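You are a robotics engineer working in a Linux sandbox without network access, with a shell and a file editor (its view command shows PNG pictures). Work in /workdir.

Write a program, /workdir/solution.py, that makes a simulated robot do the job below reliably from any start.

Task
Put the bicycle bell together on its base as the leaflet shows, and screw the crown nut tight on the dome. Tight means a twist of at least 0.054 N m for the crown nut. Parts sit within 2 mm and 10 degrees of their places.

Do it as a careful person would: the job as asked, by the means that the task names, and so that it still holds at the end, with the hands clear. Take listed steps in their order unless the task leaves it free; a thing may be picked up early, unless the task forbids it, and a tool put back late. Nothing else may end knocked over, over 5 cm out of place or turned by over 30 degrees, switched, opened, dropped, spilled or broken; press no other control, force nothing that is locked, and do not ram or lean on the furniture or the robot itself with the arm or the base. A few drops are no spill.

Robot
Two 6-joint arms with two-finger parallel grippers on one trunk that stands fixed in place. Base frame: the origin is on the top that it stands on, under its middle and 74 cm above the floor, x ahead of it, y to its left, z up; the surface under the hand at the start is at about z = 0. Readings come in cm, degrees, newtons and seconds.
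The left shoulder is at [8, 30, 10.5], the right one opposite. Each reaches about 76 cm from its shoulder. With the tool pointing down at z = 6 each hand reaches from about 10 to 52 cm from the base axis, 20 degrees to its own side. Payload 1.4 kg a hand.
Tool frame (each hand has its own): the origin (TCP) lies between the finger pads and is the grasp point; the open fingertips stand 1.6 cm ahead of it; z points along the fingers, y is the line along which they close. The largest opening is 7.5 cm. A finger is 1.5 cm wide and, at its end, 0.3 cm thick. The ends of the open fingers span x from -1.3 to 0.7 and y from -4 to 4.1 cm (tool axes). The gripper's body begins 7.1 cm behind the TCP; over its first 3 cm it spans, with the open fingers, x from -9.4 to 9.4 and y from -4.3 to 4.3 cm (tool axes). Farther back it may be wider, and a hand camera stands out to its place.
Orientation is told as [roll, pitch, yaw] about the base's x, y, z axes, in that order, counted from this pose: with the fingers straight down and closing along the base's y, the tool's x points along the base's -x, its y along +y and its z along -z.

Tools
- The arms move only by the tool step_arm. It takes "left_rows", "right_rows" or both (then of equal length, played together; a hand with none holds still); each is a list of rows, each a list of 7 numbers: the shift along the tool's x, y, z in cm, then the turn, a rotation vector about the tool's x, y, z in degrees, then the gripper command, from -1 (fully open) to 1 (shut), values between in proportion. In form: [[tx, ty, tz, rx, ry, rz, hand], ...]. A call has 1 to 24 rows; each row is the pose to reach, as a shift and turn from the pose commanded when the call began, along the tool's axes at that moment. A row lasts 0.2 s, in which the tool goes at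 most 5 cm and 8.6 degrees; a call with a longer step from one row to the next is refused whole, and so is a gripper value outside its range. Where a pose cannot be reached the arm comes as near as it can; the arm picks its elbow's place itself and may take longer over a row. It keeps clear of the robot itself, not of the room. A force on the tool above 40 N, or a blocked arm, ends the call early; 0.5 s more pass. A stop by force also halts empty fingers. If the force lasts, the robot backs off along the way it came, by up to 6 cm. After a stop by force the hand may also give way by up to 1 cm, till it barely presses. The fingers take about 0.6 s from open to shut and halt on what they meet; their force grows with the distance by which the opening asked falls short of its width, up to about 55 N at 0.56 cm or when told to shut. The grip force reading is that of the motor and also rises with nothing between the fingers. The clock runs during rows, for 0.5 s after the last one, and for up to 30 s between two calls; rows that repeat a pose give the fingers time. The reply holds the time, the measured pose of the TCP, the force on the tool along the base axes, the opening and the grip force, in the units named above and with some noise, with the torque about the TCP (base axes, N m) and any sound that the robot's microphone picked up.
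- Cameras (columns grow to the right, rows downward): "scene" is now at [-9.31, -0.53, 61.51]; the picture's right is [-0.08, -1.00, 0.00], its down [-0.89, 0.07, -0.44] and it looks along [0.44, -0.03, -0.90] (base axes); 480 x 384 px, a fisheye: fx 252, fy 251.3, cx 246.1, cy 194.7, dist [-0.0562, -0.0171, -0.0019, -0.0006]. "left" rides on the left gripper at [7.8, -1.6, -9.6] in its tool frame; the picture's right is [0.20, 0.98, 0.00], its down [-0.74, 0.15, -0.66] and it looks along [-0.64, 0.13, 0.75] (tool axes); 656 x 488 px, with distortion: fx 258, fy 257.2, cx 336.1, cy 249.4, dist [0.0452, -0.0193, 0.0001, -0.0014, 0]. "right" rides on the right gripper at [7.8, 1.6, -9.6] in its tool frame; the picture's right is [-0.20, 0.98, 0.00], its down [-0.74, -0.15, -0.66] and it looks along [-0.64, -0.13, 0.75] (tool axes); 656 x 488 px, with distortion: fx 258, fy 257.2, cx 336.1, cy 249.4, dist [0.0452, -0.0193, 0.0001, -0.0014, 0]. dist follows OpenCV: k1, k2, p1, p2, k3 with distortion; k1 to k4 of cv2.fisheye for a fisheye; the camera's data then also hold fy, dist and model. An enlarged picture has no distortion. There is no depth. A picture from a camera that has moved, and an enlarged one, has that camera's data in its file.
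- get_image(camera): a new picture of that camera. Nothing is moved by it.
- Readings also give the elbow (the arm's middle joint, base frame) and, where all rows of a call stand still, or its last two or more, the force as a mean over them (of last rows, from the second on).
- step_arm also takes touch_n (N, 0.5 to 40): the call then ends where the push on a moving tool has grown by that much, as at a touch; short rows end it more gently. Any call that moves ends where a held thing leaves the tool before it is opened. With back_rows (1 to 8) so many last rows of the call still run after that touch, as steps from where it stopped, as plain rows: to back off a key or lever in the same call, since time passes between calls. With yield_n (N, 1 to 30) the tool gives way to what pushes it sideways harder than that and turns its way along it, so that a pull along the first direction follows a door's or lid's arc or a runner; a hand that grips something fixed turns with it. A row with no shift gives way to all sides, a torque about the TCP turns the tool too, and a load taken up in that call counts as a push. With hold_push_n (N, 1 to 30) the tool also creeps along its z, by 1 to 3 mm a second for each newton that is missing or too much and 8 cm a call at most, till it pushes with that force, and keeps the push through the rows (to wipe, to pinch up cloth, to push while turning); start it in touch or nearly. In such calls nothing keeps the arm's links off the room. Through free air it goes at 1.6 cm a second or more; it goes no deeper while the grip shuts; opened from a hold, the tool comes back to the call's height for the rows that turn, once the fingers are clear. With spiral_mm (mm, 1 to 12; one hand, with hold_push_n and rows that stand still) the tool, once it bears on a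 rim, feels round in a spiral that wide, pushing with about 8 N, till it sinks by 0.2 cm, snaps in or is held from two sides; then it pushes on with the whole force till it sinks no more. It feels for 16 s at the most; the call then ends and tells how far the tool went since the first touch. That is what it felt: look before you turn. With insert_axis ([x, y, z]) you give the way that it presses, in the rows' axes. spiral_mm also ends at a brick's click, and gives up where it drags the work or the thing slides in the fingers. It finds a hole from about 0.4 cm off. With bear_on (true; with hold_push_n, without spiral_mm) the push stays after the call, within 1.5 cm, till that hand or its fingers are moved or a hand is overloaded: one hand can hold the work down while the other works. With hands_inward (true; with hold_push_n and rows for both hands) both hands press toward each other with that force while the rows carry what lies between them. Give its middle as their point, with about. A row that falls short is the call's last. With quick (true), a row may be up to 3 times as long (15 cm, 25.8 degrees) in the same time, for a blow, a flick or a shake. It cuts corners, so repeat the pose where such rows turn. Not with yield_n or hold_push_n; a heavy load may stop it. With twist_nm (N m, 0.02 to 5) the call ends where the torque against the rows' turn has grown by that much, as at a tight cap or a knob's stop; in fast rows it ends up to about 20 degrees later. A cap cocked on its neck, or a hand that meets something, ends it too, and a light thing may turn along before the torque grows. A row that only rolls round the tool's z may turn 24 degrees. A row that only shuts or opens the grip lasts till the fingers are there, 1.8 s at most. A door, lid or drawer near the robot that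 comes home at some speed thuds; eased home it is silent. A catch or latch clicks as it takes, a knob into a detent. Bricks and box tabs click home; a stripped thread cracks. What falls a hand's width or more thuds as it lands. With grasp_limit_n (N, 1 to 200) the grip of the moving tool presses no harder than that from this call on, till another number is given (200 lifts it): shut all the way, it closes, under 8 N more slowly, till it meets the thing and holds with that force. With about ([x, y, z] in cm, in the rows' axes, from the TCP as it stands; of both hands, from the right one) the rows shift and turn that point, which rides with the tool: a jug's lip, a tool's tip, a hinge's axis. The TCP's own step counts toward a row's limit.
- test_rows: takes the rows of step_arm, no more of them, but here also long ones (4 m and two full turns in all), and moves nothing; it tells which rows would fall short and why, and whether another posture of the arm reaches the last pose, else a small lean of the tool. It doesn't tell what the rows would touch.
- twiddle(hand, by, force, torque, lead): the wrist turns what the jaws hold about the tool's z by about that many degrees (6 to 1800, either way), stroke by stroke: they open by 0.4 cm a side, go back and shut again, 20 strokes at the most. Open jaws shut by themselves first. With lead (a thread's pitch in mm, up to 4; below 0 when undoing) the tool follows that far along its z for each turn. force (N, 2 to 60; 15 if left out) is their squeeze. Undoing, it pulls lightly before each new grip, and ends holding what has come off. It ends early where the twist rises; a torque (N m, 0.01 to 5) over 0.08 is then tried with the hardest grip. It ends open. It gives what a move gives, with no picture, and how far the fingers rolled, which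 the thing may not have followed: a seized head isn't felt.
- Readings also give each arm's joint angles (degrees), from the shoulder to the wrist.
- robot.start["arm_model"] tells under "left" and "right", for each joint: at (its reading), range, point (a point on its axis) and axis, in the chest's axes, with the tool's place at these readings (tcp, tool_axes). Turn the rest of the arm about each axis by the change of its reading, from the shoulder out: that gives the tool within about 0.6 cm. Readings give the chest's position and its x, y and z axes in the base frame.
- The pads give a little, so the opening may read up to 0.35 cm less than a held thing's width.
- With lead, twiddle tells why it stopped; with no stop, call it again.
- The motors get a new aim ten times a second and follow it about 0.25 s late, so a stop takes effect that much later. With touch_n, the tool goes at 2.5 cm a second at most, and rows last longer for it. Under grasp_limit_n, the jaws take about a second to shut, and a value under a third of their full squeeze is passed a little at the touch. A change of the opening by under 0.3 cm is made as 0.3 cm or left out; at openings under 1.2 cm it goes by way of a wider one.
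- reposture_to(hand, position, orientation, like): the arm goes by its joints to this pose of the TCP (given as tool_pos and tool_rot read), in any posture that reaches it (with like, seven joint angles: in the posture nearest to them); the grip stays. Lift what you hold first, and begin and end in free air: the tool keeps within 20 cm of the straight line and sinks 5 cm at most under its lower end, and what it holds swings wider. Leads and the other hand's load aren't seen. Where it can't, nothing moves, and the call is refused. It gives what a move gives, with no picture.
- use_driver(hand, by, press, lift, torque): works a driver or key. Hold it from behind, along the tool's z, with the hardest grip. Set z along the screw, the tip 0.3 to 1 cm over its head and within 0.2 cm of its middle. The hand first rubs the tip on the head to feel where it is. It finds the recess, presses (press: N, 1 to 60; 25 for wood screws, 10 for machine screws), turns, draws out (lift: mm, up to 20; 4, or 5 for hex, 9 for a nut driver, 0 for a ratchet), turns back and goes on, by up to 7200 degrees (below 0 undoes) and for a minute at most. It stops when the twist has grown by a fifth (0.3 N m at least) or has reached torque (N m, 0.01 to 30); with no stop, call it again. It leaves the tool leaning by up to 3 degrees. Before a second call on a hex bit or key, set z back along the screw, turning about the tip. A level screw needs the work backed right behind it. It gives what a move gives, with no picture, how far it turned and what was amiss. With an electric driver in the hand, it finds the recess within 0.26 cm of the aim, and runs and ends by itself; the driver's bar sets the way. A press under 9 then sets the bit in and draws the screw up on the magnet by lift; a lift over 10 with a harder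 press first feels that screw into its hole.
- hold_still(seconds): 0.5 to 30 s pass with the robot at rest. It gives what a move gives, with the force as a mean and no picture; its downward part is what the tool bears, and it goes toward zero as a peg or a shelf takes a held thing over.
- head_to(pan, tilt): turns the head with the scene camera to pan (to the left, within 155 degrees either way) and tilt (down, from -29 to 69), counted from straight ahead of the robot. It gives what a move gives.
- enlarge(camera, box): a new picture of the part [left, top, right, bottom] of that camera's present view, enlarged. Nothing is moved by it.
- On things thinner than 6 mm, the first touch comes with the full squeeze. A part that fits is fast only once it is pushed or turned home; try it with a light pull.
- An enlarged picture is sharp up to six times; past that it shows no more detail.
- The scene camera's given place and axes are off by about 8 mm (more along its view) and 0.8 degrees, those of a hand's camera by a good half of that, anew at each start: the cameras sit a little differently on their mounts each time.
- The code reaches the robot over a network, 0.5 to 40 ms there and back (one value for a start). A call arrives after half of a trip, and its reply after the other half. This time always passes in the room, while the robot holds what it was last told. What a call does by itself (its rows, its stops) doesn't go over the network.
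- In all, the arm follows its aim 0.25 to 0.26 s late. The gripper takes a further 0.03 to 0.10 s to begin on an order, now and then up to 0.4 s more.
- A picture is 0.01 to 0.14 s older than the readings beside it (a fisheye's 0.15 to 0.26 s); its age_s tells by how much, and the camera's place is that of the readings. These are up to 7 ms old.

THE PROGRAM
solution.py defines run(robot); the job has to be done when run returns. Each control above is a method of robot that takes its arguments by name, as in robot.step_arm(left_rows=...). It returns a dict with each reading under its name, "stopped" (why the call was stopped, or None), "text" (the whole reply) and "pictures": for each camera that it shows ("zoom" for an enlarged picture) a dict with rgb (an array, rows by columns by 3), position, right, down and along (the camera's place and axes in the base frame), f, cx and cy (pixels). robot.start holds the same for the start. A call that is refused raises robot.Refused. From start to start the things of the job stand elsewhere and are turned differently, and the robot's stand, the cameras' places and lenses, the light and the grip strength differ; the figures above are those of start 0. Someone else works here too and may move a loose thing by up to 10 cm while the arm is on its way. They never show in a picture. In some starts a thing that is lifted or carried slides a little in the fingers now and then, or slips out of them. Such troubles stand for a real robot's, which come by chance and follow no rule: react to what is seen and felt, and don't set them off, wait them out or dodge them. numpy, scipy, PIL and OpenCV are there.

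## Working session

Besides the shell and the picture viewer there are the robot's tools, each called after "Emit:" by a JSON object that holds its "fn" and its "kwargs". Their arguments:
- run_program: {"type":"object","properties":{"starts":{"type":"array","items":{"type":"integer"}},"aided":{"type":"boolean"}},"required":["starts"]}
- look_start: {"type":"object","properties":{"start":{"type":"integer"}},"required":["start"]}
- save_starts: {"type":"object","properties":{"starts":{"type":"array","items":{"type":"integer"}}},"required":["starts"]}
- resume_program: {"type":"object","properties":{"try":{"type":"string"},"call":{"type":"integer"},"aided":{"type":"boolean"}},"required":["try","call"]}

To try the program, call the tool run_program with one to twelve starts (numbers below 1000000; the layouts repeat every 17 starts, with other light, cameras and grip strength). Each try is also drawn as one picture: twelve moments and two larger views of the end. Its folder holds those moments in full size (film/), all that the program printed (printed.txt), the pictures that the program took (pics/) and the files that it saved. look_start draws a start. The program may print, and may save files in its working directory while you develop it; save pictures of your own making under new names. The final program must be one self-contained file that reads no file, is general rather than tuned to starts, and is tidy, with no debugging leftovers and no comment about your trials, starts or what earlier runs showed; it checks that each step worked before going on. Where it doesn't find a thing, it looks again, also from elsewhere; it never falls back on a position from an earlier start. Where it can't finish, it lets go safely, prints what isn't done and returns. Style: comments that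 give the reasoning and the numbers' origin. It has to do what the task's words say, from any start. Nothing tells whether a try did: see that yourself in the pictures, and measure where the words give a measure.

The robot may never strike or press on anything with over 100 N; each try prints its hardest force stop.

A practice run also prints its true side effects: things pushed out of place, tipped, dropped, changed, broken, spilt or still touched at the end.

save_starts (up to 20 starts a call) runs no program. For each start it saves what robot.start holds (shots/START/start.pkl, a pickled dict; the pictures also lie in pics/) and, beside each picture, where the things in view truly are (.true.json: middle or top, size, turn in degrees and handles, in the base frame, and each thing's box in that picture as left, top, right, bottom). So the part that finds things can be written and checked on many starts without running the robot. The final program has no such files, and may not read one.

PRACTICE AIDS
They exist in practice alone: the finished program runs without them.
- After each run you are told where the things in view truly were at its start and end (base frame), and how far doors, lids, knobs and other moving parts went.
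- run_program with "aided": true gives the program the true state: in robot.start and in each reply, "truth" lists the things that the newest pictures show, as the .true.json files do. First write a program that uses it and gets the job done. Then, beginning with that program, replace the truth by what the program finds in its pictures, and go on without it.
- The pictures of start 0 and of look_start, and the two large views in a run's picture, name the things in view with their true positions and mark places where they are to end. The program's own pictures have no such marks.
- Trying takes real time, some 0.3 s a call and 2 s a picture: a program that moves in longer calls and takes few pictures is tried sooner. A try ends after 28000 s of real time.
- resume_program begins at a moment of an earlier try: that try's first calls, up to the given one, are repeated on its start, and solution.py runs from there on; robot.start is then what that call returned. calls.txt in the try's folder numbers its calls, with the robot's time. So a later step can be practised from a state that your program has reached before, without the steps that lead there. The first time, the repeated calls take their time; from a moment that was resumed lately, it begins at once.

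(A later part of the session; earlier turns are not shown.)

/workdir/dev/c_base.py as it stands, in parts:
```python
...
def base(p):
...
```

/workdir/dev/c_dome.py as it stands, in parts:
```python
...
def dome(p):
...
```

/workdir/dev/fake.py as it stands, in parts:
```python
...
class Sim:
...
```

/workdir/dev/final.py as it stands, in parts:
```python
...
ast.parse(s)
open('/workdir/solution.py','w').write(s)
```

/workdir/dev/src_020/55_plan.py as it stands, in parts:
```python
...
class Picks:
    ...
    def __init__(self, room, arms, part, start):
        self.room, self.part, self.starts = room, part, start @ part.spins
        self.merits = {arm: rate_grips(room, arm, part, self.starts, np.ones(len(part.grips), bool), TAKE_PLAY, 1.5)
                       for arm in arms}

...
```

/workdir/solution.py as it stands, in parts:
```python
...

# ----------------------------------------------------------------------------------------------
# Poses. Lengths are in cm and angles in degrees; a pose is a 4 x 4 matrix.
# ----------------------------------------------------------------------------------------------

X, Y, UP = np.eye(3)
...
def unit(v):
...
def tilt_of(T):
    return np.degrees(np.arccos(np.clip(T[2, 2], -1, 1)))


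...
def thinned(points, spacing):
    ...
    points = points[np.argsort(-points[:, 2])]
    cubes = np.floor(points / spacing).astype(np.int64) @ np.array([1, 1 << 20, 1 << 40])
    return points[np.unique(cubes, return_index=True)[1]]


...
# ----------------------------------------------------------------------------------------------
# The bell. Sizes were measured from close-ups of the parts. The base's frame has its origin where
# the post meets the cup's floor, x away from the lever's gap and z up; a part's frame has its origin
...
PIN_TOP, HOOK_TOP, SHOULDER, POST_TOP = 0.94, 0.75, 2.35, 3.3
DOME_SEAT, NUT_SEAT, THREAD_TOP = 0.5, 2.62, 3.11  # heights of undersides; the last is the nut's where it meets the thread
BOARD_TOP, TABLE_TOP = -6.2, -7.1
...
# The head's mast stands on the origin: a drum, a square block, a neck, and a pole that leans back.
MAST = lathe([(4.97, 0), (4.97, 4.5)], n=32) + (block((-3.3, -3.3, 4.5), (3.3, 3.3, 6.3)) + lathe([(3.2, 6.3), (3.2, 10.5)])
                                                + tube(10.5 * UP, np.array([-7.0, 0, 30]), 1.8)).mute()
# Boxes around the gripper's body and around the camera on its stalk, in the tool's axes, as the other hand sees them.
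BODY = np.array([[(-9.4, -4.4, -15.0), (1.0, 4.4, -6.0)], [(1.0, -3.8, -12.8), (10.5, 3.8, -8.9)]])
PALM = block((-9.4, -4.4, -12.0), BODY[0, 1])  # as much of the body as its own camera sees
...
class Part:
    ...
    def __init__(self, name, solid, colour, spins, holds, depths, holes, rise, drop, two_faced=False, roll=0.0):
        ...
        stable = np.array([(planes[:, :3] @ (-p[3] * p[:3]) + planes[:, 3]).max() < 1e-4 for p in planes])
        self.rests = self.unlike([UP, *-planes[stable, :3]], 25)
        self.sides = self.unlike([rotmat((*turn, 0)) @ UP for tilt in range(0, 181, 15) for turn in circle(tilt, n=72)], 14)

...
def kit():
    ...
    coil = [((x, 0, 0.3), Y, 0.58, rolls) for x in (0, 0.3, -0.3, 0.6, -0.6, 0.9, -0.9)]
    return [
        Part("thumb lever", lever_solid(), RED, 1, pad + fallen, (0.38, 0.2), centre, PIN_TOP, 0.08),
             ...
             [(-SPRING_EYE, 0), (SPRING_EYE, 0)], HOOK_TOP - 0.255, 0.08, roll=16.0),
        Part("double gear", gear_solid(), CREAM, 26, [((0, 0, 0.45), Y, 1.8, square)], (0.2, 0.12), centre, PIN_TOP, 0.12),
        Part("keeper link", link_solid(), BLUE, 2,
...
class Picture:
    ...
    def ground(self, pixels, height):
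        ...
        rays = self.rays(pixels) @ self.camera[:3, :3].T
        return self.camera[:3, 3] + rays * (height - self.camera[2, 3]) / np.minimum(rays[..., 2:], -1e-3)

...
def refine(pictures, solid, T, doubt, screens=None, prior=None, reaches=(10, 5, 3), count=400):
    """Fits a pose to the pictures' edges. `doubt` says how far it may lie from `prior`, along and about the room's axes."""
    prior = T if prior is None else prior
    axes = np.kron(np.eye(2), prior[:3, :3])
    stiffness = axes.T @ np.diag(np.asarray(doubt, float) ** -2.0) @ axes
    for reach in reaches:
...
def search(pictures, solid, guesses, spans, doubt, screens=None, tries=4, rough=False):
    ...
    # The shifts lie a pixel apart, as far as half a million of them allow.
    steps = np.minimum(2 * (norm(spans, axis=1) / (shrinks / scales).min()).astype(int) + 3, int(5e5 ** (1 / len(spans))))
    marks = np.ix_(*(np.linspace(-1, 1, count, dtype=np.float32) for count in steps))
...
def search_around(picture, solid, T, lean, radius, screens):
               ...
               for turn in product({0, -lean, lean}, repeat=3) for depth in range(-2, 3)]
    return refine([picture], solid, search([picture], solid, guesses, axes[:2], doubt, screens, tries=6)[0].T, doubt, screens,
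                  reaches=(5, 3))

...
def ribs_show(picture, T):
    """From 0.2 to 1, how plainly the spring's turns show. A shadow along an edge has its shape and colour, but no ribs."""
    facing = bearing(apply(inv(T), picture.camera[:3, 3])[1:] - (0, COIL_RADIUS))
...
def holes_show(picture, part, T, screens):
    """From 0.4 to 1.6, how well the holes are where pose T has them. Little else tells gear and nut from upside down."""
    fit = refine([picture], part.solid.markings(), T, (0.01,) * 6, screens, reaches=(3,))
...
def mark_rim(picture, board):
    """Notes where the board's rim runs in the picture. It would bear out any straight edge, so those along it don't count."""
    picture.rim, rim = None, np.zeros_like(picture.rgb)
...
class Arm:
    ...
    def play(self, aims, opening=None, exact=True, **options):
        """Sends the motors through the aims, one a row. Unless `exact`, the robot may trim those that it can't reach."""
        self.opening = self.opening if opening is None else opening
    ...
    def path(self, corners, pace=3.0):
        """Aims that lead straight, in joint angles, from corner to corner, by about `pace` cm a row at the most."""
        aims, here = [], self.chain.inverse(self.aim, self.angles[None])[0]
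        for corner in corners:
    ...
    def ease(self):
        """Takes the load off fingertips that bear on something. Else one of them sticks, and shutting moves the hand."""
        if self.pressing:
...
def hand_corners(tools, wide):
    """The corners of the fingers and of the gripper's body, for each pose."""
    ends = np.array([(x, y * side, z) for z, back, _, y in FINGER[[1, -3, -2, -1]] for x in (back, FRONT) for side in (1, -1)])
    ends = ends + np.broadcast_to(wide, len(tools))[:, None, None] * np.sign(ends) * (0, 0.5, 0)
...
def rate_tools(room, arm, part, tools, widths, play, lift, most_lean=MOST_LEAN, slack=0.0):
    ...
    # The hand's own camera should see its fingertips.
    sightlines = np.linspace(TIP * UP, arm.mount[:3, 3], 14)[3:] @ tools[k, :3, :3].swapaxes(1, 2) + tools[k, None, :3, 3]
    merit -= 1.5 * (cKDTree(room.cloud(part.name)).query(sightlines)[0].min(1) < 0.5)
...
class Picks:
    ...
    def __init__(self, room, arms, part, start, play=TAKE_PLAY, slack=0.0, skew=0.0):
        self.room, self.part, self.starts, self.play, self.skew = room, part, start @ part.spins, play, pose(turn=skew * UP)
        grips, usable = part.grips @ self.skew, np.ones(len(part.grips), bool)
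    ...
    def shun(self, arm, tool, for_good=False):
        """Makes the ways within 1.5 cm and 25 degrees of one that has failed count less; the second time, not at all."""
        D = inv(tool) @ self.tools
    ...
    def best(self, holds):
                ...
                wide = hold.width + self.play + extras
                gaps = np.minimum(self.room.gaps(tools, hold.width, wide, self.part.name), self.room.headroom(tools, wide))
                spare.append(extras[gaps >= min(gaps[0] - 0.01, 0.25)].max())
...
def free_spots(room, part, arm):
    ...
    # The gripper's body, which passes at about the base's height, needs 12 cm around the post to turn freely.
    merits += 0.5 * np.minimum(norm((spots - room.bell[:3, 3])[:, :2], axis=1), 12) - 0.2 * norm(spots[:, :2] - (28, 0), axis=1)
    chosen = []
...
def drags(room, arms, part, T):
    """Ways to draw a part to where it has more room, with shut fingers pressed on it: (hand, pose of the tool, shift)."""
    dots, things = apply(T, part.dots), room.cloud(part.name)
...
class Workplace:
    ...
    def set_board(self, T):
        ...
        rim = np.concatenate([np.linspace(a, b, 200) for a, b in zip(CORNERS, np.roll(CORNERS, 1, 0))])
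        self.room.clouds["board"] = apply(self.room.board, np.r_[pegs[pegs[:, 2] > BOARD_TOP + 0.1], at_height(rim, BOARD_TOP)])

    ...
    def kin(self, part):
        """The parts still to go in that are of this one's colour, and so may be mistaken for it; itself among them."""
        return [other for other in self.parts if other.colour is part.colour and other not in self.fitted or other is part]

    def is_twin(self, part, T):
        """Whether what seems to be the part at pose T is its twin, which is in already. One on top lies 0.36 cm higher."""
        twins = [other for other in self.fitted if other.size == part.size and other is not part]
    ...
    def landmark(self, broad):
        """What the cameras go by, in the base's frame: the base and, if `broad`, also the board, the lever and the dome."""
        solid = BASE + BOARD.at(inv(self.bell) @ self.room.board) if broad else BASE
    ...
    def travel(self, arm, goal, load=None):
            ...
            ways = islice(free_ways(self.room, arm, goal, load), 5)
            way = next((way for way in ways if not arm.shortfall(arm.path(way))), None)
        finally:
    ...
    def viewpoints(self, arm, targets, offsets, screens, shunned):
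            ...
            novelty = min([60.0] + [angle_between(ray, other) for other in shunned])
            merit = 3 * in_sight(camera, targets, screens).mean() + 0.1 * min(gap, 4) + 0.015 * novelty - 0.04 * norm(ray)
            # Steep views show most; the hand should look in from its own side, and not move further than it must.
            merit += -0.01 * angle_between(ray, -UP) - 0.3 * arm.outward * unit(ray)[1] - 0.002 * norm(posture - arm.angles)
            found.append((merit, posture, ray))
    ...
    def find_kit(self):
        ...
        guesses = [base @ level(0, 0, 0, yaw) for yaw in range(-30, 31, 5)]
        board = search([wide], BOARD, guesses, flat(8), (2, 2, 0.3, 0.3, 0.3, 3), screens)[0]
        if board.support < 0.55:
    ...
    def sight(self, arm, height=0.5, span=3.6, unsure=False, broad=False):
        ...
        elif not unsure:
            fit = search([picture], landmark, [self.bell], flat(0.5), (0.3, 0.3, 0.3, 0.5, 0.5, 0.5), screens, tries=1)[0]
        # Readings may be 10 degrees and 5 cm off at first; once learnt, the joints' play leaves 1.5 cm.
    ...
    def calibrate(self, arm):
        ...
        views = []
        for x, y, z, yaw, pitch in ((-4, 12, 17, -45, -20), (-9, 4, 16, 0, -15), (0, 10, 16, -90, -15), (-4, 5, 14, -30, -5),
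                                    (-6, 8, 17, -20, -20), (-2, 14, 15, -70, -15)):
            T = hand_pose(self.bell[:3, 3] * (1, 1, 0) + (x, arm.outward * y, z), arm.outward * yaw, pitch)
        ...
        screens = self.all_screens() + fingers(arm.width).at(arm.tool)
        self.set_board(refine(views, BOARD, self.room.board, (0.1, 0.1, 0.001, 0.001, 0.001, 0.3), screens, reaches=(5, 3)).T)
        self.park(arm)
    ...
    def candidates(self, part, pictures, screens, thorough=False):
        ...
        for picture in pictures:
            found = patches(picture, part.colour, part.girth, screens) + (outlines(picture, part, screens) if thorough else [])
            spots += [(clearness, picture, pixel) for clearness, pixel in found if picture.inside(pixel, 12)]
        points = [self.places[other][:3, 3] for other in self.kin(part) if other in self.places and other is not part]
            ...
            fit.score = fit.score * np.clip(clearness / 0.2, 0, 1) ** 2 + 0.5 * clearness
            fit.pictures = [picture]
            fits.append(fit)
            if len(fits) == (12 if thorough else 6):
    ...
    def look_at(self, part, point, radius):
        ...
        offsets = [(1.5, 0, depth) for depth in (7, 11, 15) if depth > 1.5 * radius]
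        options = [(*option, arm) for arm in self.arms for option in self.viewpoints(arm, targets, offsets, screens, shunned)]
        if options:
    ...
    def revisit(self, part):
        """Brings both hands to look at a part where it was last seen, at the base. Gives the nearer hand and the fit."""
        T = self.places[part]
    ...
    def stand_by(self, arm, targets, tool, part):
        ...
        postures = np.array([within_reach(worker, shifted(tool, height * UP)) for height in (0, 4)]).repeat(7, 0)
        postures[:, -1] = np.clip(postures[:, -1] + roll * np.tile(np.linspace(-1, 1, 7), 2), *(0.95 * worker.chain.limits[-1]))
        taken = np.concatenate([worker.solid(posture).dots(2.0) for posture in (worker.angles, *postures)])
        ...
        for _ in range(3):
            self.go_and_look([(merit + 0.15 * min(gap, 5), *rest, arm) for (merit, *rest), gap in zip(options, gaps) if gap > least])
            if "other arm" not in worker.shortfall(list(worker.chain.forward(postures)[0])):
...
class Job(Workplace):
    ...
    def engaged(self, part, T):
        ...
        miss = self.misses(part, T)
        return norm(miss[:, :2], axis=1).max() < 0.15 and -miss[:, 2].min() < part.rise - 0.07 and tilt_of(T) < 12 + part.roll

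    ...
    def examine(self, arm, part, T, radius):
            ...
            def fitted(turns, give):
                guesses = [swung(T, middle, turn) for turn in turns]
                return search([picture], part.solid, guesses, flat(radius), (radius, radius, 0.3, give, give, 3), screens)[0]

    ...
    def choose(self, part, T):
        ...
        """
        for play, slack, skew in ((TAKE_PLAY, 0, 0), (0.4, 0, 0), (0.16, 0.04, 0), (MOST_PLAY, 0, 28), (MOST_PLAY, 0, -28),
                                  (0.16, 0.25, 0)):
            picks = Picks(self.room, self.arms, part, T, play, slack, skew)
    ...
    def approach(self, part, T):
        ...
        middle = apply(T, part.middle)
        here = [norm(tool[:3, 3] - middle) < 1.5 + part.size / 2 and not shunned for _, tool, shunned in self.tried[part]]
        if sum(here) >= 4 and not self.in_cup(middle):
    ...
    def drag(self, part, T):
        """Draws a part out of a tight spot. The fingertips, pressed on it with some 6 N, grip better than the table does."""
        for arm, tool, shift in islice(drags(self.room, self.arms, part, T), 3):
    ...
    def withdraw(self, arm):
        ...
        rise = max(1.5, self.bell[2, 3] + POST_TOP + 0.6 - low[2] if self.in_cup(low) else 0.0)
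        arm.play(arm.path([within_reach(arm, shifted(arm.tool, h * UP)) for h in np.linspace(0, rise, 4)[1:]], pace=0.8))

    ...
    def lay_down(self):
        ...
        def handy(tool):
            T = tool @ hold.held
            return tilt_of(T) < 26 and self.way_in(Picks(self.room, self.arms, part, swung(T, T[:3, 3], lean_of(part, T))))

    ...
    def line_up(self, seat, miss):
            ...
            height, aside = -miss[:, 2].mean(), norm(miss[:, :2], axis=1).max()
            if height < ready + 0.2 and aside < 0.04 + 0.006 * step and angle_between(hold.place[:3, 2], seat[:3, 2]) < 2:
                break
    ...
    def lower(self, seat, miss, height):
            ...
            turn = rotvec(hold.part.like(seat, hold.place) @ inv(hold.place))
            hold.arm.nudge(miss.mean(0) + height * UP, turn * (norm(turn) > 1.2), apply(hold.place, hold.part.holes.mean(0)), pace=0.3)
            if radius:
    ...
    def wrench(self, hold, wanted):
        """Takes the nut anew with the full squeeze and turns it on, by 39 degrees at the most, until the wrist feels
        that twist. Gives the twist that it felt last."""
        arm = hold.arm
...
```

```bash
cd /workdir && cp solution.py dev/final_raw.py && cat > dev/tidy.py <<'EOF'
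import ast
s=open('/workdir/dev/final_raw.py').read(); raw=s
def sub(a,b):
    global s
    assert s.count(a)==1,(s.count(a),a)
    s=s.replace(a,b)
def brk(before,after,indent):
    """line break between two pieces that are joined by one space"""
    sub(before+' '+after,before+'\n'+' '*indent+after)
def hang(before,after,opener):
    """break, aligned just after the last `opener` that precedes the break on its line"""
    i=s.index(before+' '+after); start=s.rfind('\n',0,i)+1
    col=s.rindex(opener,start,i+len(before))+len(opener)-start
    brk(before,after,col)
sub("# Poses. Lengths are in cm and angles in degrees; a pose is a 4 x 4 matrix.","# Poses.")
sub("# The bell. Sizes were measured from close-ups of the parts. The base's","# The bell. Sizes are those that close-ups of the parts show. The base's")
sub("DOME_SEAT, NUT_SEAT, THREAD_TOP = 0.5, 2.62, 3.11  # heights of undersides; the last is the nut's where it meets the thread",
    "# Heights of undersides; the last is the nut's where it meets the thread.\nDOME_SEAT, NUT_SEAT, THREAD_TOP = 0.5, 2.62, 3.11")
i=s.index("MAST = lathe"); j=s.index("# Boxes around the gripper's body")
s=s[:i]+"""MAST = lathe([(4.97, 0), (4.97, 4.5)], n=32) + (
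    block((-3.3, -3.3, 4.5), (3.3, 3.3, 6.3)) + lathe([(3.2, 6.3), (3.2, 10.5)])
    + tube(10.5 * UP, np.array([-7.0, 0, 30]), 1.8)).mute()
"""+s[j:]
hang("for tilt in range(0, 181, 15)","for turn in circle(tilt, n=72)], 14)","self.unlike([")
hang('[((0, 0, 0.45), Y, 1.8, square)], (0.2, 0.12),',"centre, PIN_TOP, 0.12),","Part(")
sub("""Fits a pose to the pictures' edges. `doubt` says how far it may lie from `prior`, along and about the room's axes.""",
    """Fits a pose to the pictures' edges.\n\n    `doubt` says how far it may lie from `prior`, along and about the room's axes.\n    """)
hang(".astype(int) + 3,","int(5e5 ** (1 / len(spans))))","np.minimum(")
sub("""tries=6)[0].T, doubt, screens,
                  reaches=(5, 3))""","""tries=6)[0].T,
                  doubt, screens, reaches=(5, 3))""")
sub("From 0.2 to 1, how plainly the spring's turns show. A shadow along an edge has its shape and colour, but no ribs.",
    "From 0.2 to 1, how plainly the spring's turns show. A shadow may have its shape and colour, but no ribs.")
sub("From 0.4 to 1.6, how well the holes are where pose T has them. Little else tells gear and nut from upside down.",
    "From 0.4 to 1.6, how well the holes are where pose T has them. Little else tells which way up a nut lies.")
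sub("Notes where the board's rim runs in the picture. It would bear out any straight edge, so those along it don't count.",
    "Marks the board's rim in the picture. It would bear out any straight edge, so those along it don't count.")
sub("Sends the motors through the aims, one a row. Unless `exact`, the robot may trim those that it can't reach.",
    "Sends the motors through the aims, one a row. Unless `exact`, the robot may trim those out of reach.")
sub("Takes the load off fingertips that bear on something. Else one of them sticks, and shutting moves the hand.",
    "Takes the load off fingertips that bear on something. Else one sticks, and shutting moves the hand.")
hang("in FINGER[[1, -3, -2, -1]]","for x in (back, FRONT) for side in (1, -1)])","np.array([")
sub("""    sightlines = np.linspace(TIP * UP, arm.mount[:3, 3], 14)[3:] @ tools[k, :3, :3].swapaxes(1, 2) + tools[k, None, :3, 3]""",
    """    sightlines = (np.linspace(TIP * UP, arm.mount[:3, 3], 14)[3:] @ tools[k, :3, :3].swapaxes(1, 2)
                  + tools[k, None, :3, 3])""")
sub("""        self.room, self.part, self.starts, self.play, self.skew = room, part, start @ part.spins, play, pose(turn=skew * UP)""",
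    """        self.room, self.part, self.starts = room, part, start @ part.spins
        self.play, self.skew = play, pose(turn=skew * UP)""")
sub("Makes the ways within 1.5 cm and 25 degrees of one that has failed count less; the second time, not at all.",
    "Makes the ways within 1.5 cm and 25 degrees of a failed one count less; the second time, not at all.")
hang("hold.width, wide, self.part.name),","self.room.headroom(tools, wide))","np.minimum(")
sub("""    merits += 0.5 * np.minimum(norm((spots - room.bell[:3, 3])[:, :2], axis=1), 12) - 0.2 * norm(spots[:, :2] - (28, 0), axis=1)""",
    """    merits += (0.5 * np.minimum(norm((spots - room.bell[:3, 3])[:, :2], axis=1), 12)
               - 0.2 * norm(spots[:, :2] - (28, 0), axis=1))""")
sub("Ways to draw a part to where it has more room, with shut fingers pressed on it: (hand, pose of the tool, shift).",
    "Ways to draw a part to where it has more room, with shut fingers pressed on it: (hand, tool's pose, shift).")
hang("apply(self.room.board,","np.r_[pegs[pegs[:, 2] > BOARD_TOP + 0.1]","apply(")
hang("return [other for other in self.parts","if other.colour is part.colour and other not in self.fitted","return [")
sub("Whether what seems to be the part at pose T is its twin, which is in already. One on top lies 0.36 cm higher.",
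    "Whether what seems to be the part at pose T is its fitted twin. One on top of that lies 0.36 cm higher.")
sub("What the cameras go by, in the base's frame: the base and, if `broad`, also the board, the lever and the dome.",
    "What the cameras go by, in the base's frame: the base and, if `broad`, also board, lever and dome.")
sub("""merit = 3 * in_sight(camera, targets, screens).mean() + 0.1 * min(gap, 4) + 0.015 * novelty - 0.04 * norm(ray)""",
    """merit = (3 * in_sight(camera, targets, screens).mean() + 0.1 * min(gap, 4) + 0.015 * novelty
                     - 0.04 * norm(ray))""")
sub("""merit += -0.01 * angle_between(ray, -UP) - 0.3 * arm.outward * unit(ray)[1] - 0.002 * norm(posture - arm.angles)""",
    """merit += (-0.01 * angle_between(ray, -UP) - 0.3 * arm.outward * unit(ray)[1]
                      - 0.002 * norm(posture - arm.angles))""")
hang("(0.3, 0.3, 0.3, 0.5, 0.5, 0.5),","screens, tries=1)[0]","search(")
sub("""(0, 10, 16, -90, -15), (-4, 5, 14, -30, -5),
                                    (-6, 8""","""(0, 10, 16, -90, -15),
                                    (-4, 5, 14, -30, -5), (-6, 8""")
hang("(0.1, 0.1, 0.001, 0.001, 0.001, 0.3),","screens, reaches=(5, 3)).T)","refine(")
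sub("""found = patches(picture, part.colour, part.girth, screens) + (outlines(picture, part, screens) if thorough else [])""",
    """found = patches(picture, part.colour, part.girth, screens)
            found += outlines(picture, part, screens) if thorough else []""")
hang("options = [(*option, arm) for arm in self.arms","for option in self.viewpoints(arm, targets, offsets, screens, shunned)]","options = [")
sub("Brings both hands to look at a part where it was last seen, at the base. Gives the nearer hand and the fit.",
    "Brings both hands to look at a part at the base, where it was last seen. Gives the nearer and the fit.")
hang("np.tile(np.linspace(-1, 1, 7), 2),","*(0.95 * worker.chain.limits[-1]))","np.clip(")
hang("*rest, arm)","for (merit, *rest), gap in zip(options, gaps)","go_and_look([")
sub("""return norm(miss[:, :2], axis=1).max() < 0.15 and -miss[:, 2].min() < part.rise - 0.07 and tilt_of(T) < 12 + part.roll""",
    """return (norm(miss[:, :2], axis=1).max() < 0.15 and -miss[:, 2].min() < part.rise - 0.07
                and tilt_of(T) < 12 + part.roll)""")
hang("(radius, radius, 0.3, give, give, 3),","screens)[0]","search(")
sub("""(0.16, 0.04, 0), (MOST_PLAY, 0, 28), (MOST_PLAY, 0, -28),
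                                  (0.16, 0.25, 0)):""","""(0.16, 0.04, 0),
                                  (MOST_PLAY, 0, 28), (MOST_PLAY, 0, -28), (0.16, 0.25, 0)):""")
hang("and not shunned","for _, tool, shunned in self.tried[part]]","here = [")
sub("Draws a part out of a tight spot. The fingertips, pressed on it with some 6 N, grip better than the table does.",
    "Draws a part out of a tight spot. Fingertips, pressed on it with some 6 N, grip better than the table.")
hang("np.linspace(0, rise, 4)[1:]],","pace=0.8))","arm.path(")
sub("""            return tilt_of(T) < 26 and self.way_in(Picks(self.room, self.arms, part, swung(T, T[:3, 3], lean_of(part, T))))""",
    """            return (tilt_of(T) < 26
                    and self.way_in(Picks(self.room, self.arms, part, swung(T, T[:3, 3], lean_of(part, T)))))""")
sub("""            if height < ready + 0.2 and aside < 0.04 + 0.006 * step and angle_between(hold.place[:3, 2], seat[:3, 2]) < 2:""",
    """            if (height < ready + 0.2 and aside < 0.04 + 0.006 * step
                    and angle_between(hold.place[:3, 2], seat[:3, 2]) < 2):""")
hang("turn * (norm(turn) > 1.2),","apply(hold.place, hold.part.holes.mean(0)), pace=0.3)","hold.arm.nudge(")
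sub("            fit.pictures = [picture]\n            fits.append(fit)","            fits.append(fit)")
sub('''        """Takes the nut anew with the full squeeze and turns it on, by 39 degrees at the most, until the wrist feels
        that twist. Gives the twist that it felt last."""''','''        """Takes the nut anew with the full squeeze and turns it on until the wrist feels that twist.

        It turns by 39 degrees at the most, and gives the twist that it felt last.
        """''')
sub("# ----------------------------------------------------------------------------------------------\n\n\ndef outside","# ----------------------------------------------------------------------------------------------\n\ndef outside")
open('/workdir/solution.py','w').write(s)
def code(text):
    t=ast.parse(text)
    for n in ast.walk(t):
        if isinstance(n,(ast.FunctionDef,ast.ClassDef,ast.Module)) and ast.get_docstring(n): n.body=n.body[1:] or [ast.Pass()]
    return ast.unparse(t).split('\n')
import difflib
print('\n'.join(l for l in difflib.unified_diff(code(raw),code(s),lineterm='',n=0)))
EOF
python3 dev/tidy.py && awk 'length>120 {print FNR": "$0}' solution.py; grep -n -i -E "\b(trial|try [0-9]|start [0-9]|layout|runs?|debug|todo|batch|practice|truth|open\()" solution.py | head -20; grep -n "\.pictures" solution.py; python3 - <<'EOF'
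import re
s=open('/workdir/solution.py').read()
print(len(re.findall(r'\n\n\n\n',s)), len(re.findall(r'[ \t]+\n',s)))
import importlib.util,time
t=time.time(); spec=importlib.util.spec_from_file_location('sol','/workdir/solution.py'); m=importlib.util.module_from_spec(spec); spec.loader.exec_module(m); print(len(m.kit()),time.time()-t)
EOF
sed -n '/def watch/,/^class Job/p' solution.py
```

```text
--- 
+++ 
@@ -1098 +1098,2 @@
-        self.room, self.part, self.starts, self.play, self.skew = (room, part, start @ part.spins, play, pose(turn=skew * UP))
+        self.room, self.part, self.starts = (room, part, start @ part.spins)
+        self.play, self.skew = (play, pose(turn=skew * UP))
@@ -1519 +1520,2 @@
-            found = patches(picture, part.colour, part.girth, screens) + (outlines(picture, part, screens) if thorough else [])
+            found = patches(picture, part.colour, part.girth, screens)
+            found += outlines(picture, part, screens) if thorough else []
@@ -1534 +1535,0 @@
-            fit.pictures = [picture]
580:    run = pixels[edges, 1] - pixels[edges, 0]
581:    length = norm(run, axis=1)
596:    across = unit(run[k][:, ::-1] * (1, -1))
850:    """Like patches, but by the part's edges, which takes longer. It finds a part whose patch runs into a shadow."""
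1566:    merits = np.concatenate([rate_tools(room, arm, part, batch, np.full(18, hold.width), RELEASE_PLAY, 1.5, most + 1)
1567:                             for batch in tools.reshape(-1, 18, 4, 4)] or [[]])
1577:    # On its way the part must not run into anything, nor up a step.
1879:            # The dome leaves too few of the base's edges to search by, so the arm has to be near the truth already.
2566:    def run_down(self, hold):
2616:        """Turns the nut on until two grips running feel clearly more than the 0.054 N m that are asked for.
2660:            self.run_down(hold)
2723:def run(robot):
647:        self.pictures = None
1825:                fit.pictures, best = [picture], max(best, fit, key=lambda fit: fit.support)
1828:        return best.T, best.pictures[0]
2193:        fit.T, fit.pictures = part.like(fit.T, T), pictures
2422:            fit = fit.unless(self.watch(arm, part, hold.place, 1.0, 28.0, fit.pictures))
2425:            fit = fit.unless(self.watch(arm, part, hold.place, 0.6, 120.0, fit.pictures))
2514:            fit = fit.unless(self.watch(arm, part, seat, 1.0, 21.0, fit.pictures))
2522:            self.recheck(arm, self.fitted[:-1], fit.pictures)
2543:        self.recheck(arm, list(self.fitted), fit.pictures)
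0 0
9 1.9716589450836182
    def watch(self, arm, part, T, radius, lean=0.0, pictures=None):
        """Fits a part at the base that lies within `radius` and about `lean` degrees of pose T."""
        self.set_place(part, T)
        pictures = pictures or self.both_sights(arm, part, T)
        screens = self.screens(T[:3, 3], part)
        turns = [np.zeros(3)] + [axis * angle for axis in np.r_[np.eye(3), -np.eye(3)]
                                 for angle in np.arange(lean, 0, -max(7.0, lean / 8))]
        guesses = [swung(T, apply(T, part.middle), turn @ arm.tool[:3, :3].T) for turn in turns]
        give = 2.0 + lean / 30
        fit = search(pictures, part.solid, guesses, np.eye(3) * radius, (0.2, 0.2, 0.2, give, give, give), screens,
                     tries=min(len(turns) + 2, 8))[0]
        fit.T, fit.pictures = part.like(fit.T, T), pictures
        return fit


# ----------------------------------------------------------------------------------------------
# The job.
# ----------------------------------------------------------------------------------------------

class Job(Workplace):
```

```bash
cd /workdir && sed -i 's/so the arm has to be near the truth already\./so the arm has to be well placed already./' solution.py && python3 -m py_compile solution.py && cp solution.py dev/final_036.py && md5sum solution.py
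```

```text
71e96d79feb92dbc706f4c39a0719133  solution.py
```

Emit:
{"fn": "run_program", "kwargs": {"starts": [305,306,307,308,309,310,311,312,313,314,315,316]}}

```text
start 305: the program ran to its end; ended at 1278 s after 1148 calls; force stops 0; side effects: none; picture: runs/036_start305/film.png
truly, at the start (base frame, cm): thumb lever middle [28.7, 16.5, 2.2], turned -90.0 degrees; rotor arm middle [6.8, -4.6, 1.0], turned -90.0 degrees; bell dome middle [28.0, -20.0, 1.1], turned -133.0 degrees; crown nut middle [32.0, -8.6, 1.4], turned -66.0 degrees; bell leaflet middle [45.0, -3.0, 13.3], turned -91.0 degrees; bell base middle [23.0, 3.0, 5.7], turned -90.0 degrees; bell board middle [23.0, 3.0, 1.0], turned -90.0 degrees
truly, at the end (base frame, cm): thumb lever middle [20.8, 3.0, 7.6], turned -91.0 degrees; bell dome middle [22.9, 3.0, 8.6], turned -40.0 degrees; crown nut middle [22.9, 3.0, 10.2], turned 165.0 degrees; bell base middle [22.9, 3.0, 5.6], turned -91.0 degrees; bell board middle [23.0, 3.0, 1.0], turned -90.0 degrees; bell leaflet middle [45.0, -3.0, 13.3], turned -91.0 degrees
The crown nut is tight: the wrist felt 0.20 N m.
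The bell is put together.

start 306: the program ran to its end; ended at 1268 s after 1146 calls; force stops 0; side effects: none; picture: runs/036_start306/film.png
truly, at the start (base frame, cm): thumb lever middle [38.7, 11.5, 2.2], turned -90.0 degrees; rotor arm middle [22.1, -1.4, 1.0], turned -146.0 degrees; bell dome middle [34.1, -20.1, 1.7], turned -92.0 degrees; crown nut middle [42.3, -5.4, 1.4], turned 138.0 degrees; bell leaflet middle [57.9, 7.7, 13.3], turned -85.0 degrees; bell base middle [33.0, -2.0, 5.7], turned -90.0 degrees; bell board middle [33.0, -2.0, 1.0], turned -90.0 degrees
truly, at the end (base frame, cm): thumb lever middle [30.8, -2.0, 7.6], turned -91.0 degrees; bell dome middle [33.0, -2.0, 8.5], turned -18.0 degrees; crown nut middle [33.0, -2.0, 10.2], turned -21.0 degrees; bell base middle [33.0, -2.0, 5.6], turned -91.0 degrees; bell board middle [33.0, -2.0, 1.0], turned -90.0 degrees; inner tube box middle [44.0, 75.0, -4.8], turned -97.0 degrees
The crown nut is tight: the wrist felt 0.13 N m.
The bell is put together.

start 307: the program ran to its end; ended at 1499 s after 1292 calls; force stops 0; side effects: none; picture: runs/036_start307/film.png
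truly, at the start (base frame, cm): thumb lever middle [33.7, 6.5, 2.2], turned -90.0 degrees; lever spring middle [35.7, -12.1, 1.2], turned 63.0 degrees; rotor arm middle [14.1, -6.1, 1.0], turned 70.0 degrees; bell dome middle [33.1, -24.3, 1.8], turned -106.0 degrees; bell leaflet middle [54.3, -9.0, 13.3], turned -81.0 degrees; bell base middle [28.0, -7.0, 5.7], turned -90.0 degrees; bell board middle [28.0, -7.0, 1.0], turned -90.0 degrees; inner tube box middle [39.0, 70.0, -4.8], turned -97.0 degrees
truly, at the end (base frame, cm): thumb lever middle [26.0, -6.9, 7.6], turned -91.0 degrees; bell dome middle [28.1, -6.9, 8.5], turned -8.0 degrees; crown nut middle [28.1, -6.9, 10.2], turned -81.0 degrees; bell base middle [28.1, -6.9, 5.6], turned -92.0 degrees; bell board middle [28.0, -7.0, 1.0], turned -90.0 degrees; inner tube box middle [39.0, 70.0, -4.8], turned -97.0 degrees; bell leaflet middle [54.3, -9.0, 13.3], turned -81.0 degrees
At the crown nut: the nut doesn't go further down.
The crown nut is tight: the wrist felt 0.13 N m.
The bell is put together.

start 308: the program ran to its end; ended at 1057 s after 947 calls; force stops 0; side effects: none; picture: runs/036_start308/film.png
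truly, at the start (base frame, cm): thumb lever middle [38.7, 6.5, 2.2], turned -90.0 degrees; lever spring middle [42.2, 14.9, 0.3], turned 38.0 degrees; rotor arm middle [20.5, -11.0, 1.0], turned -133.0 degrees; bell dome middle [36.4, -18.5, 2.0], turned -56.0 degrees; crown nut middle [32.1, -26.5, 0.5], turned -144.0 degrees; bell base middle [33.0, -7.0, 5.6], turned -90.0 degrees; bell board middle [33.0, -7.0, 1.0], turned -90.0 degrees; bell leaflet middle [56.7, -4.8, 13.3], turned -93.0 degrees; inner tube box middle [44.0, 70.0, -4.8], turned -97.0 degrees
truly, at the end (base frame, cm): thumb lever middle [30.9, -7.2, 7.6], turned -85.0 degrees; lever spring middle [33.0, -5.8, 7.7], turned -171.0 degrees; double gear middle [33.3, -8.5, 7.4], turned -31.0 degrees; keeper link middle [32.1, -7.8, 7.7], turned 74.0 degrees; rotor arm middle [20.5, -11.0, 1.0], turned -133.0 degrees; striker ring middle [26.8, -15.5, 1.9], turned -90.0 degrees; striker ring middle [26.8, -20.5, 1.9], turned -90.0 degrees; bell dome middle [36.4, -18.5, 2.0], turned -56.0 degrees; crown nut middle [32.1, -26.5, 0.5], turned -144.0 degrees; bell base middle [33.0, -7.1, 5.7], turned -90.0 degrees; bell board middle [33.0, -7.0, 1.0], turned -90.0 degrees; inner tube box middle [44.0, 70.0, -4.8], turned -97.0 degrees
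At the lever spring: the lever spring can't go in as it is held.
At the keeper link: the right hand stopped short (stopped in row 14 (right hand): the held thing left the tool; the commanded pose is now the measured one).
At the keeper link: the fingers missed the keeper link.
At the keeper link: the keeper link isn't where it was seen.
At the keeper link: the fingers don't get around the keeper link.
At the keeper link: the keeper link isn't where it was seen.
At the keeper link: the keeper link isn't where it was seen.
At the keeper link: the fingers don't get around the keeper link.
At the keeper link: the keeper link isn't where it was seen.
At the keeper link: the keeper link isn't where it was seen.
At the keeper link: the fingers don't get around the keeper link.
Not done, as the keeper link can't be put in. Not in place: keeper link, rotor arm, first striker ring, second striker ring, bell dome, crown nut.

start 309: the program ran to its end; ended at 1103 s after 963 calls; force stops 0; side effects: none; picture: runs/036_start309/film.png
truly, at the start (base frame, cm): thumb lever middle [33.7, 11.5, 2.2], turned -90.0 degrees; rotor arm middle [15.6, -2.8, 1.0], turned 74.0 degrees; bell dome middle [28.8, -22.9, 1.1], turned -7.0 degrees; crown nut middle [35.3, 19.1, 0.5], turned -52.0 degrees; bell leaflet middle [52.4, 10.3, 13.3], turned -93.0 degrees; bell base middle [28.0, -2.0, 5.7], turned -90.0 degrees; bell board middle [28.0, -2.0, 1.0], turned -90.0 degrees
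truly, at the end (base frame, cm): thumb lever middle [25.9, -2.0, 7.6], turned -91.0 degrees; bell dome middle [28.1, -2.0, 8.6], turned 169.0 degrees; crown nut middle [28.1, -2.0, 10.2], turned 18.0 degrees; bell base middle [28.1, -2.0, 5.6], turned -90.0 degrees; bell board middle [28.0, -2.0, 1.0], turned -90.0 degrees; bell leaflet middle [52.4, 10.3, 13.3], turned -93.0 degrees; inner tube box middle [39.0, 75.0, -4.8], turned -97.0 degrees
The crown nut is tight: the wrist felt 0.15 N m.
The bell is put together.

start 310: the program ran to its end; ended at 1180 s after 1022 calls; force stops 0; side effects: none; picture: runs/036_start310/film.png
truly, at the start (base frame, cm): thumb lever middle [38.7, 11.5, 2.2], turned -90.0 degrees; lever spring middle [41.7, 17.0, 0.3], turned -139.0 degrees; rotor arm middle [17.6, -3.7, 1.0], turned 156.0 degrees; bell dome middle [41.3, -0.4, 2.0], turned 96.0 degrees; crown nut middle [40.9, -14.5, 1.4], turned 45.0 degrees; bell leaflet middle [59.0, -8.7, 13.3], turned -92.0 degrees; bell base middle [33.0, -2.0, 5.6], turned -90.0 degrees; bell board middle [33.0, -2.0, 1.0], turned -90.0 degrees
truly, at the end (base frame, cm): thumb lever middle [30.8, -2.0, 7.6], turned -92.0 degrees; lever spring middle [33.0, -0.9, 7.7], turned -171.0 degrees; bell dome middle [32.9, -2.0, 8.6], turned 172.0 degrees; crown nut middle [32.9, -2.0, 10.2], turned -152.0 degrees; bell base middle [32.9, -2.0, 5.6], turned -91.0 degrees; bell board middle [32.9, -2.0, 1.0], turned -90.0 degrees
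The crown nut is tight: the wrist felt 0.11 N m.
The bell is put together.

start 311: the program ran to its end; ended at 1142 s after 991 calls; force stops 0; side effects: none; picture: runs/036_start311/film.png
truly, at the start (base frame, cm): thumb lever middle [38.7, 1.5, 2.2], turned -90.0 degrees; rotor arm middle [22.0, -7.1, 1.0], turned -135.0 degrees; bell dome middle [31.0, -31.9, 1.1], turned 55.0 degrees; crown nut middle [36.1, 8.6, 0.5], turned -165.0 degrees; bell base middle [33.0, -12.0, 5.7], turned -90.0 degrees; bell board middle [33.0, -12.0, 1.0], turned -90.0 degrees; bell leaflet middle [58.8, -5.1, 13.3], turned -95.0 degrees; inner tube box middle [44.0, 65.0, -4.8], turned -97.0 degrees
truly, at the end (base frame, cm): thumb lever middle [30.8, -11.9, 7.6], turned -91.0 degrees; bell dome middle [32.9, -11.9, 8.6], turned -170.0 degrees; crown nut middle [32.9, -11.9, 10.2], turned -85.0 degrees; bell base middle [32.9, -11.9, 5.6], turned -91.0 degrees; bell board middle [33.0, -12.0, 1.0], turned -90.0 degrees; inner tube box middle [44.0, 65.0, -4.8], turned -97.0 degrees; inner tube box middle [44.0, 74.5, -4.8], turned -90.0 degrees
The crown nut is tight: the wrist felt 0.13 N m.
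The bell is put together.

start 312: the program ran to its end; ended at 1027 s after 945 calls; force stops 0; side effects: none; picture: runs/036_start312/film.png
truly, at the start (base frame, cm): thumb lever middle [38.7, 1.5, 2.2], turned -90.0 degrees; lever spring middle [40.6, -11.7, 1.2], turned -45.0 degrees; rotor arm middle [23.4, -1.7, 1.9], turned 142.0 degrees; bell dome middle [41.6, -35.0, 1.1], turned -8.0 degrees; crown nut middle [31.3, -34.3, 0.5], turned 170.0 degrees; bell base middle [33.0, -12.0, 5.7], turned -90.0 degrees; bell board middle [33.0, -12.0, 1.0], turned -90.0 degrees; bell leaflet middle [57.9, -6.8, 13.3], turned -85.0 degrees; inner tube box middle [44.0, 65.0, -4.8], turned -97.0 degrees
truly, at the end (base frame, cm): thumb lever middle [30.9, -12.0, 7.6], turned -93.0 degrees; bell dome middle [33.0, -12.1, 8.6], turned 19.0 degrees; crown nut middle [33.0, -12.0, 10.2], turned 23.0 degrees; bell base middle [33.0, -12.0, 5.6], turned -91.0 degrees; bell board middle [33.0, -12.0, 1.0], turned -90.0 degrees; inner tube box middle [44.0, 65.0, -4.8], turned -97.0 degrees; inner tube box middle [44.0, 74.5, -4.8], turned -90.0 degrees
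The crown nut is tight: the wrist felt 0.11 N m.
The bell is put together.

start 313: the program ran to its end; ended at 1006 s after 930 calls; force stops 0; side effects: none; picture: runs/036_start313/film.png
truly, at the start (base frame, cm): thumb lever middle [38.7, 21.5, 2.2], turned -90.0 degrees; lever spring middle [35.2, 30.9, 0.3], turned 67.0 degrees; double gear middle [32.0, 21.5, 1.8], turned -90.0 degrees; keeper link middle [32.0, 16.5, 1.9], turned 0.0 degrees; rotor arm middle [18.1, 16.3, 1.0], turned -119.0 degrees; bell dome middle [34.0, -10.2, 1.7], turned -136.0 degrees; crown nut middle [40.5, 12.0, 1.4], turned 30.0 degrees; bell leaflet middle [57.6, 13.5, 13.3], turned -90.0 degrees; bell base middle [33.0, 8.0, 5.7], turned -90.0 degrees; bell board middle [33.0, 8.0, 1.0], turned -90.0 degrees
truly, at the end (base frame, cm): thumb lever middle [30.8, 8.0, 7.6], turned -91.0 degrees; lever spring middle [33.0, 9.2, 7.7], turned 8.0 degrees; double gear middle [33.2, 6.6, 7.4], turned -72.0 degrees; keeper link middle [32.5, 7.3, 7.9], turned -40.0 degrees; bell dome middle [33.0, 8.0, 8.6], turned -170.0 degrees; crown nut middle [33.0, 8.0, 10.2], turned 24.0 degrees; bell base middle [33.0, 8.0, 5.6], turned -91.0 degrees; bell board middle [33.0, 8.0, 1.0], turned -90.0 degrees; bell leaflet middle [57.6, 13.5, 13.3], turned -90.0 degrees
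The crown nut is tight: the wrist felt 0.14 N m.
The bell is put together.

start 314: the program ran to its end; ended at 949 s after 821 calls; force stops 0; side effects: none; picture: runs/036_start314/film.png
truly, at the start (base frame, cm): rotor arm middle [16.4, -12.9, 1.9], turned -117.0 degrees; bell dome middle [23.8, -30.5, 1.6], turned 77.0 degrees; bell base middle [23.0, -12.0, 5.7], turned -90.0 degrees; bell board middle [23.0, -12.0, 1.0], turned -90.0 degrees; bell leaflet middle [48.2, -2.2, 13.3], turned -93.0 degrees; inner tube box middle [34.0, 65.0, -4.8], turned -97.0 degrees
truly, at the end (base frame, cm): thumb lever middle [20.8, -11.9, 7.6], turned -92.0 degrees; bell dome middle [23.0, -11.9, 8.6], turned -68.0 degrees; crown nut middle [23.0, -11.9, 10.2], turned -80.0 degrees; bell base middle [23.0, -11.9, 5.6], turned -90.0 degrees; bell board middle [23.0, -12.0, 1.0], turned -90.0 degrees; inner tube box middle [34.0, 65.0, -4.8], turned -97.0 degrees; bell leaflet middle [48.2, -2.2, 13.3], turned -93.0 degrees
The crown nut is tight: the wrist felt 0.14 N m.
The bell is put together.

start 315: the program ran to its end; ended at 1348 s after 1084 calls; force stops 1, the hardest at 40 N; side effects: none; picture: runs/036_start315/film.png
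truly, at the start (base frame, cm): thumb lever middle [33.7, 6.5, 2.2], turned -90.0 degrees; lever spring middle [38.8, 7.7, 0.3], turned 74.0 degrees; rotor arm middle [20.7, -10.2, 1.9], turned -64.0 degrees; bell dome middle [29.2, -17.8, 2.0], turned 12.0 degrees; crown nut middle [36.3, -29.8, 0.5], turned -20.0 degrees; bell leaflet middle [52.8, -11.4, 13.3], turned -87.0 degrees; bell base middle [28.0, -7.0, 5.7], turned -90.0 degrees; bell board middle [28.0, -7.0, 1.0], turned -90.0 degrees; inner tube box middle [39.0, 70.0, -4.8], turned -97.0 degrees
truly, at the end (base frame, cm): thumb lever middle [25.9, -7.0, 7.6], turned -91.0 degrees; lever spring middle [28.1, -5.8, 7.7], turned -172.0 degrees; bell dome middle [28.0, -7.0, 8.6], turned 168.0 degrees; crown nut middle [28.0, -7.0, 10.2], turned 168.0 degrees; bell base middle [28.0, -7.0, 5.6], turned -91.0 degrees; bell board middle [28.0, -7.0, 1.0], turned -90.0 degrees; inner tube box middle [39.0, 70.0, -4.8], turned -97.0 degrees; bell leaflet middle [52.8, -11.4, 13.3], turned -87.0 degrees
At the lever spring: the left hand stopped short (stopped in row 1 (left hand): the force on the tool passed its limit at 40 N (the readings are from after the stop); the commanded pose is now the measured one).
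At the crown nut: the fingers don't get around the crown nut.
The crown nut is tight: the wrist felt 0.13 N m.
The bell is put together.

start 316: the program ran to its end; ended at 1343 s after 1162 calls; force stops 0; side effects: none; picture: runs/036_start316/film.png
truly, at the start (base frame, cm): thumb lever middle [33.7, 6.5, 2.2], turned -90.0 degrees; lever spring middle [38.8, -17.6, 0.9], turned 148.0 degrees; rotor arm middle [14.6, 4.5, 1.0], turned 157.0 degrees; bell dome middle [31.8, -29.8, 1.1], turned -12.0 degrees; bell leaflet middle [51.8, -12.6, 13.3], turned -93.0 degrees; bell base middle [28.0, -7.0, 5.7], turned -90.0 degrees; bell board middle [28.0, -7.0, 1.0], turned -90.0 degrees; inner tube box middle [39.0, 70.0, -4.8], turned -97.0 degrees
truly, at the end (base frame, cm): thumb lever middle [25.8, -7.0, 7.6], turned -91.0 degrees; bell dome middle [27.9, -6.9, 8.6], turned 91.0 degrees; crown nut middle [27.9, -6.9, 10.2], turned 35.0 degrees; bell base middle [27.9, -6.9, 5.6], turned -90.0 degrees; bell board middle [28.0, -7.0, 1.0], turned -90.0 degrees; bell leaflet middle [51.8, -12.6, 13.3], turned -93.0 degrees; inner tube box middle [39.0, 70.0, -4.8], turned -97.0 degrees
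At the bell dome: the bell dome doesn't sit in its place.
At the bell dome: the bell dome doesn't sit in its place.
The crown nut is tight: the wrist felt 0.16 N m.
The bell is put together.
```

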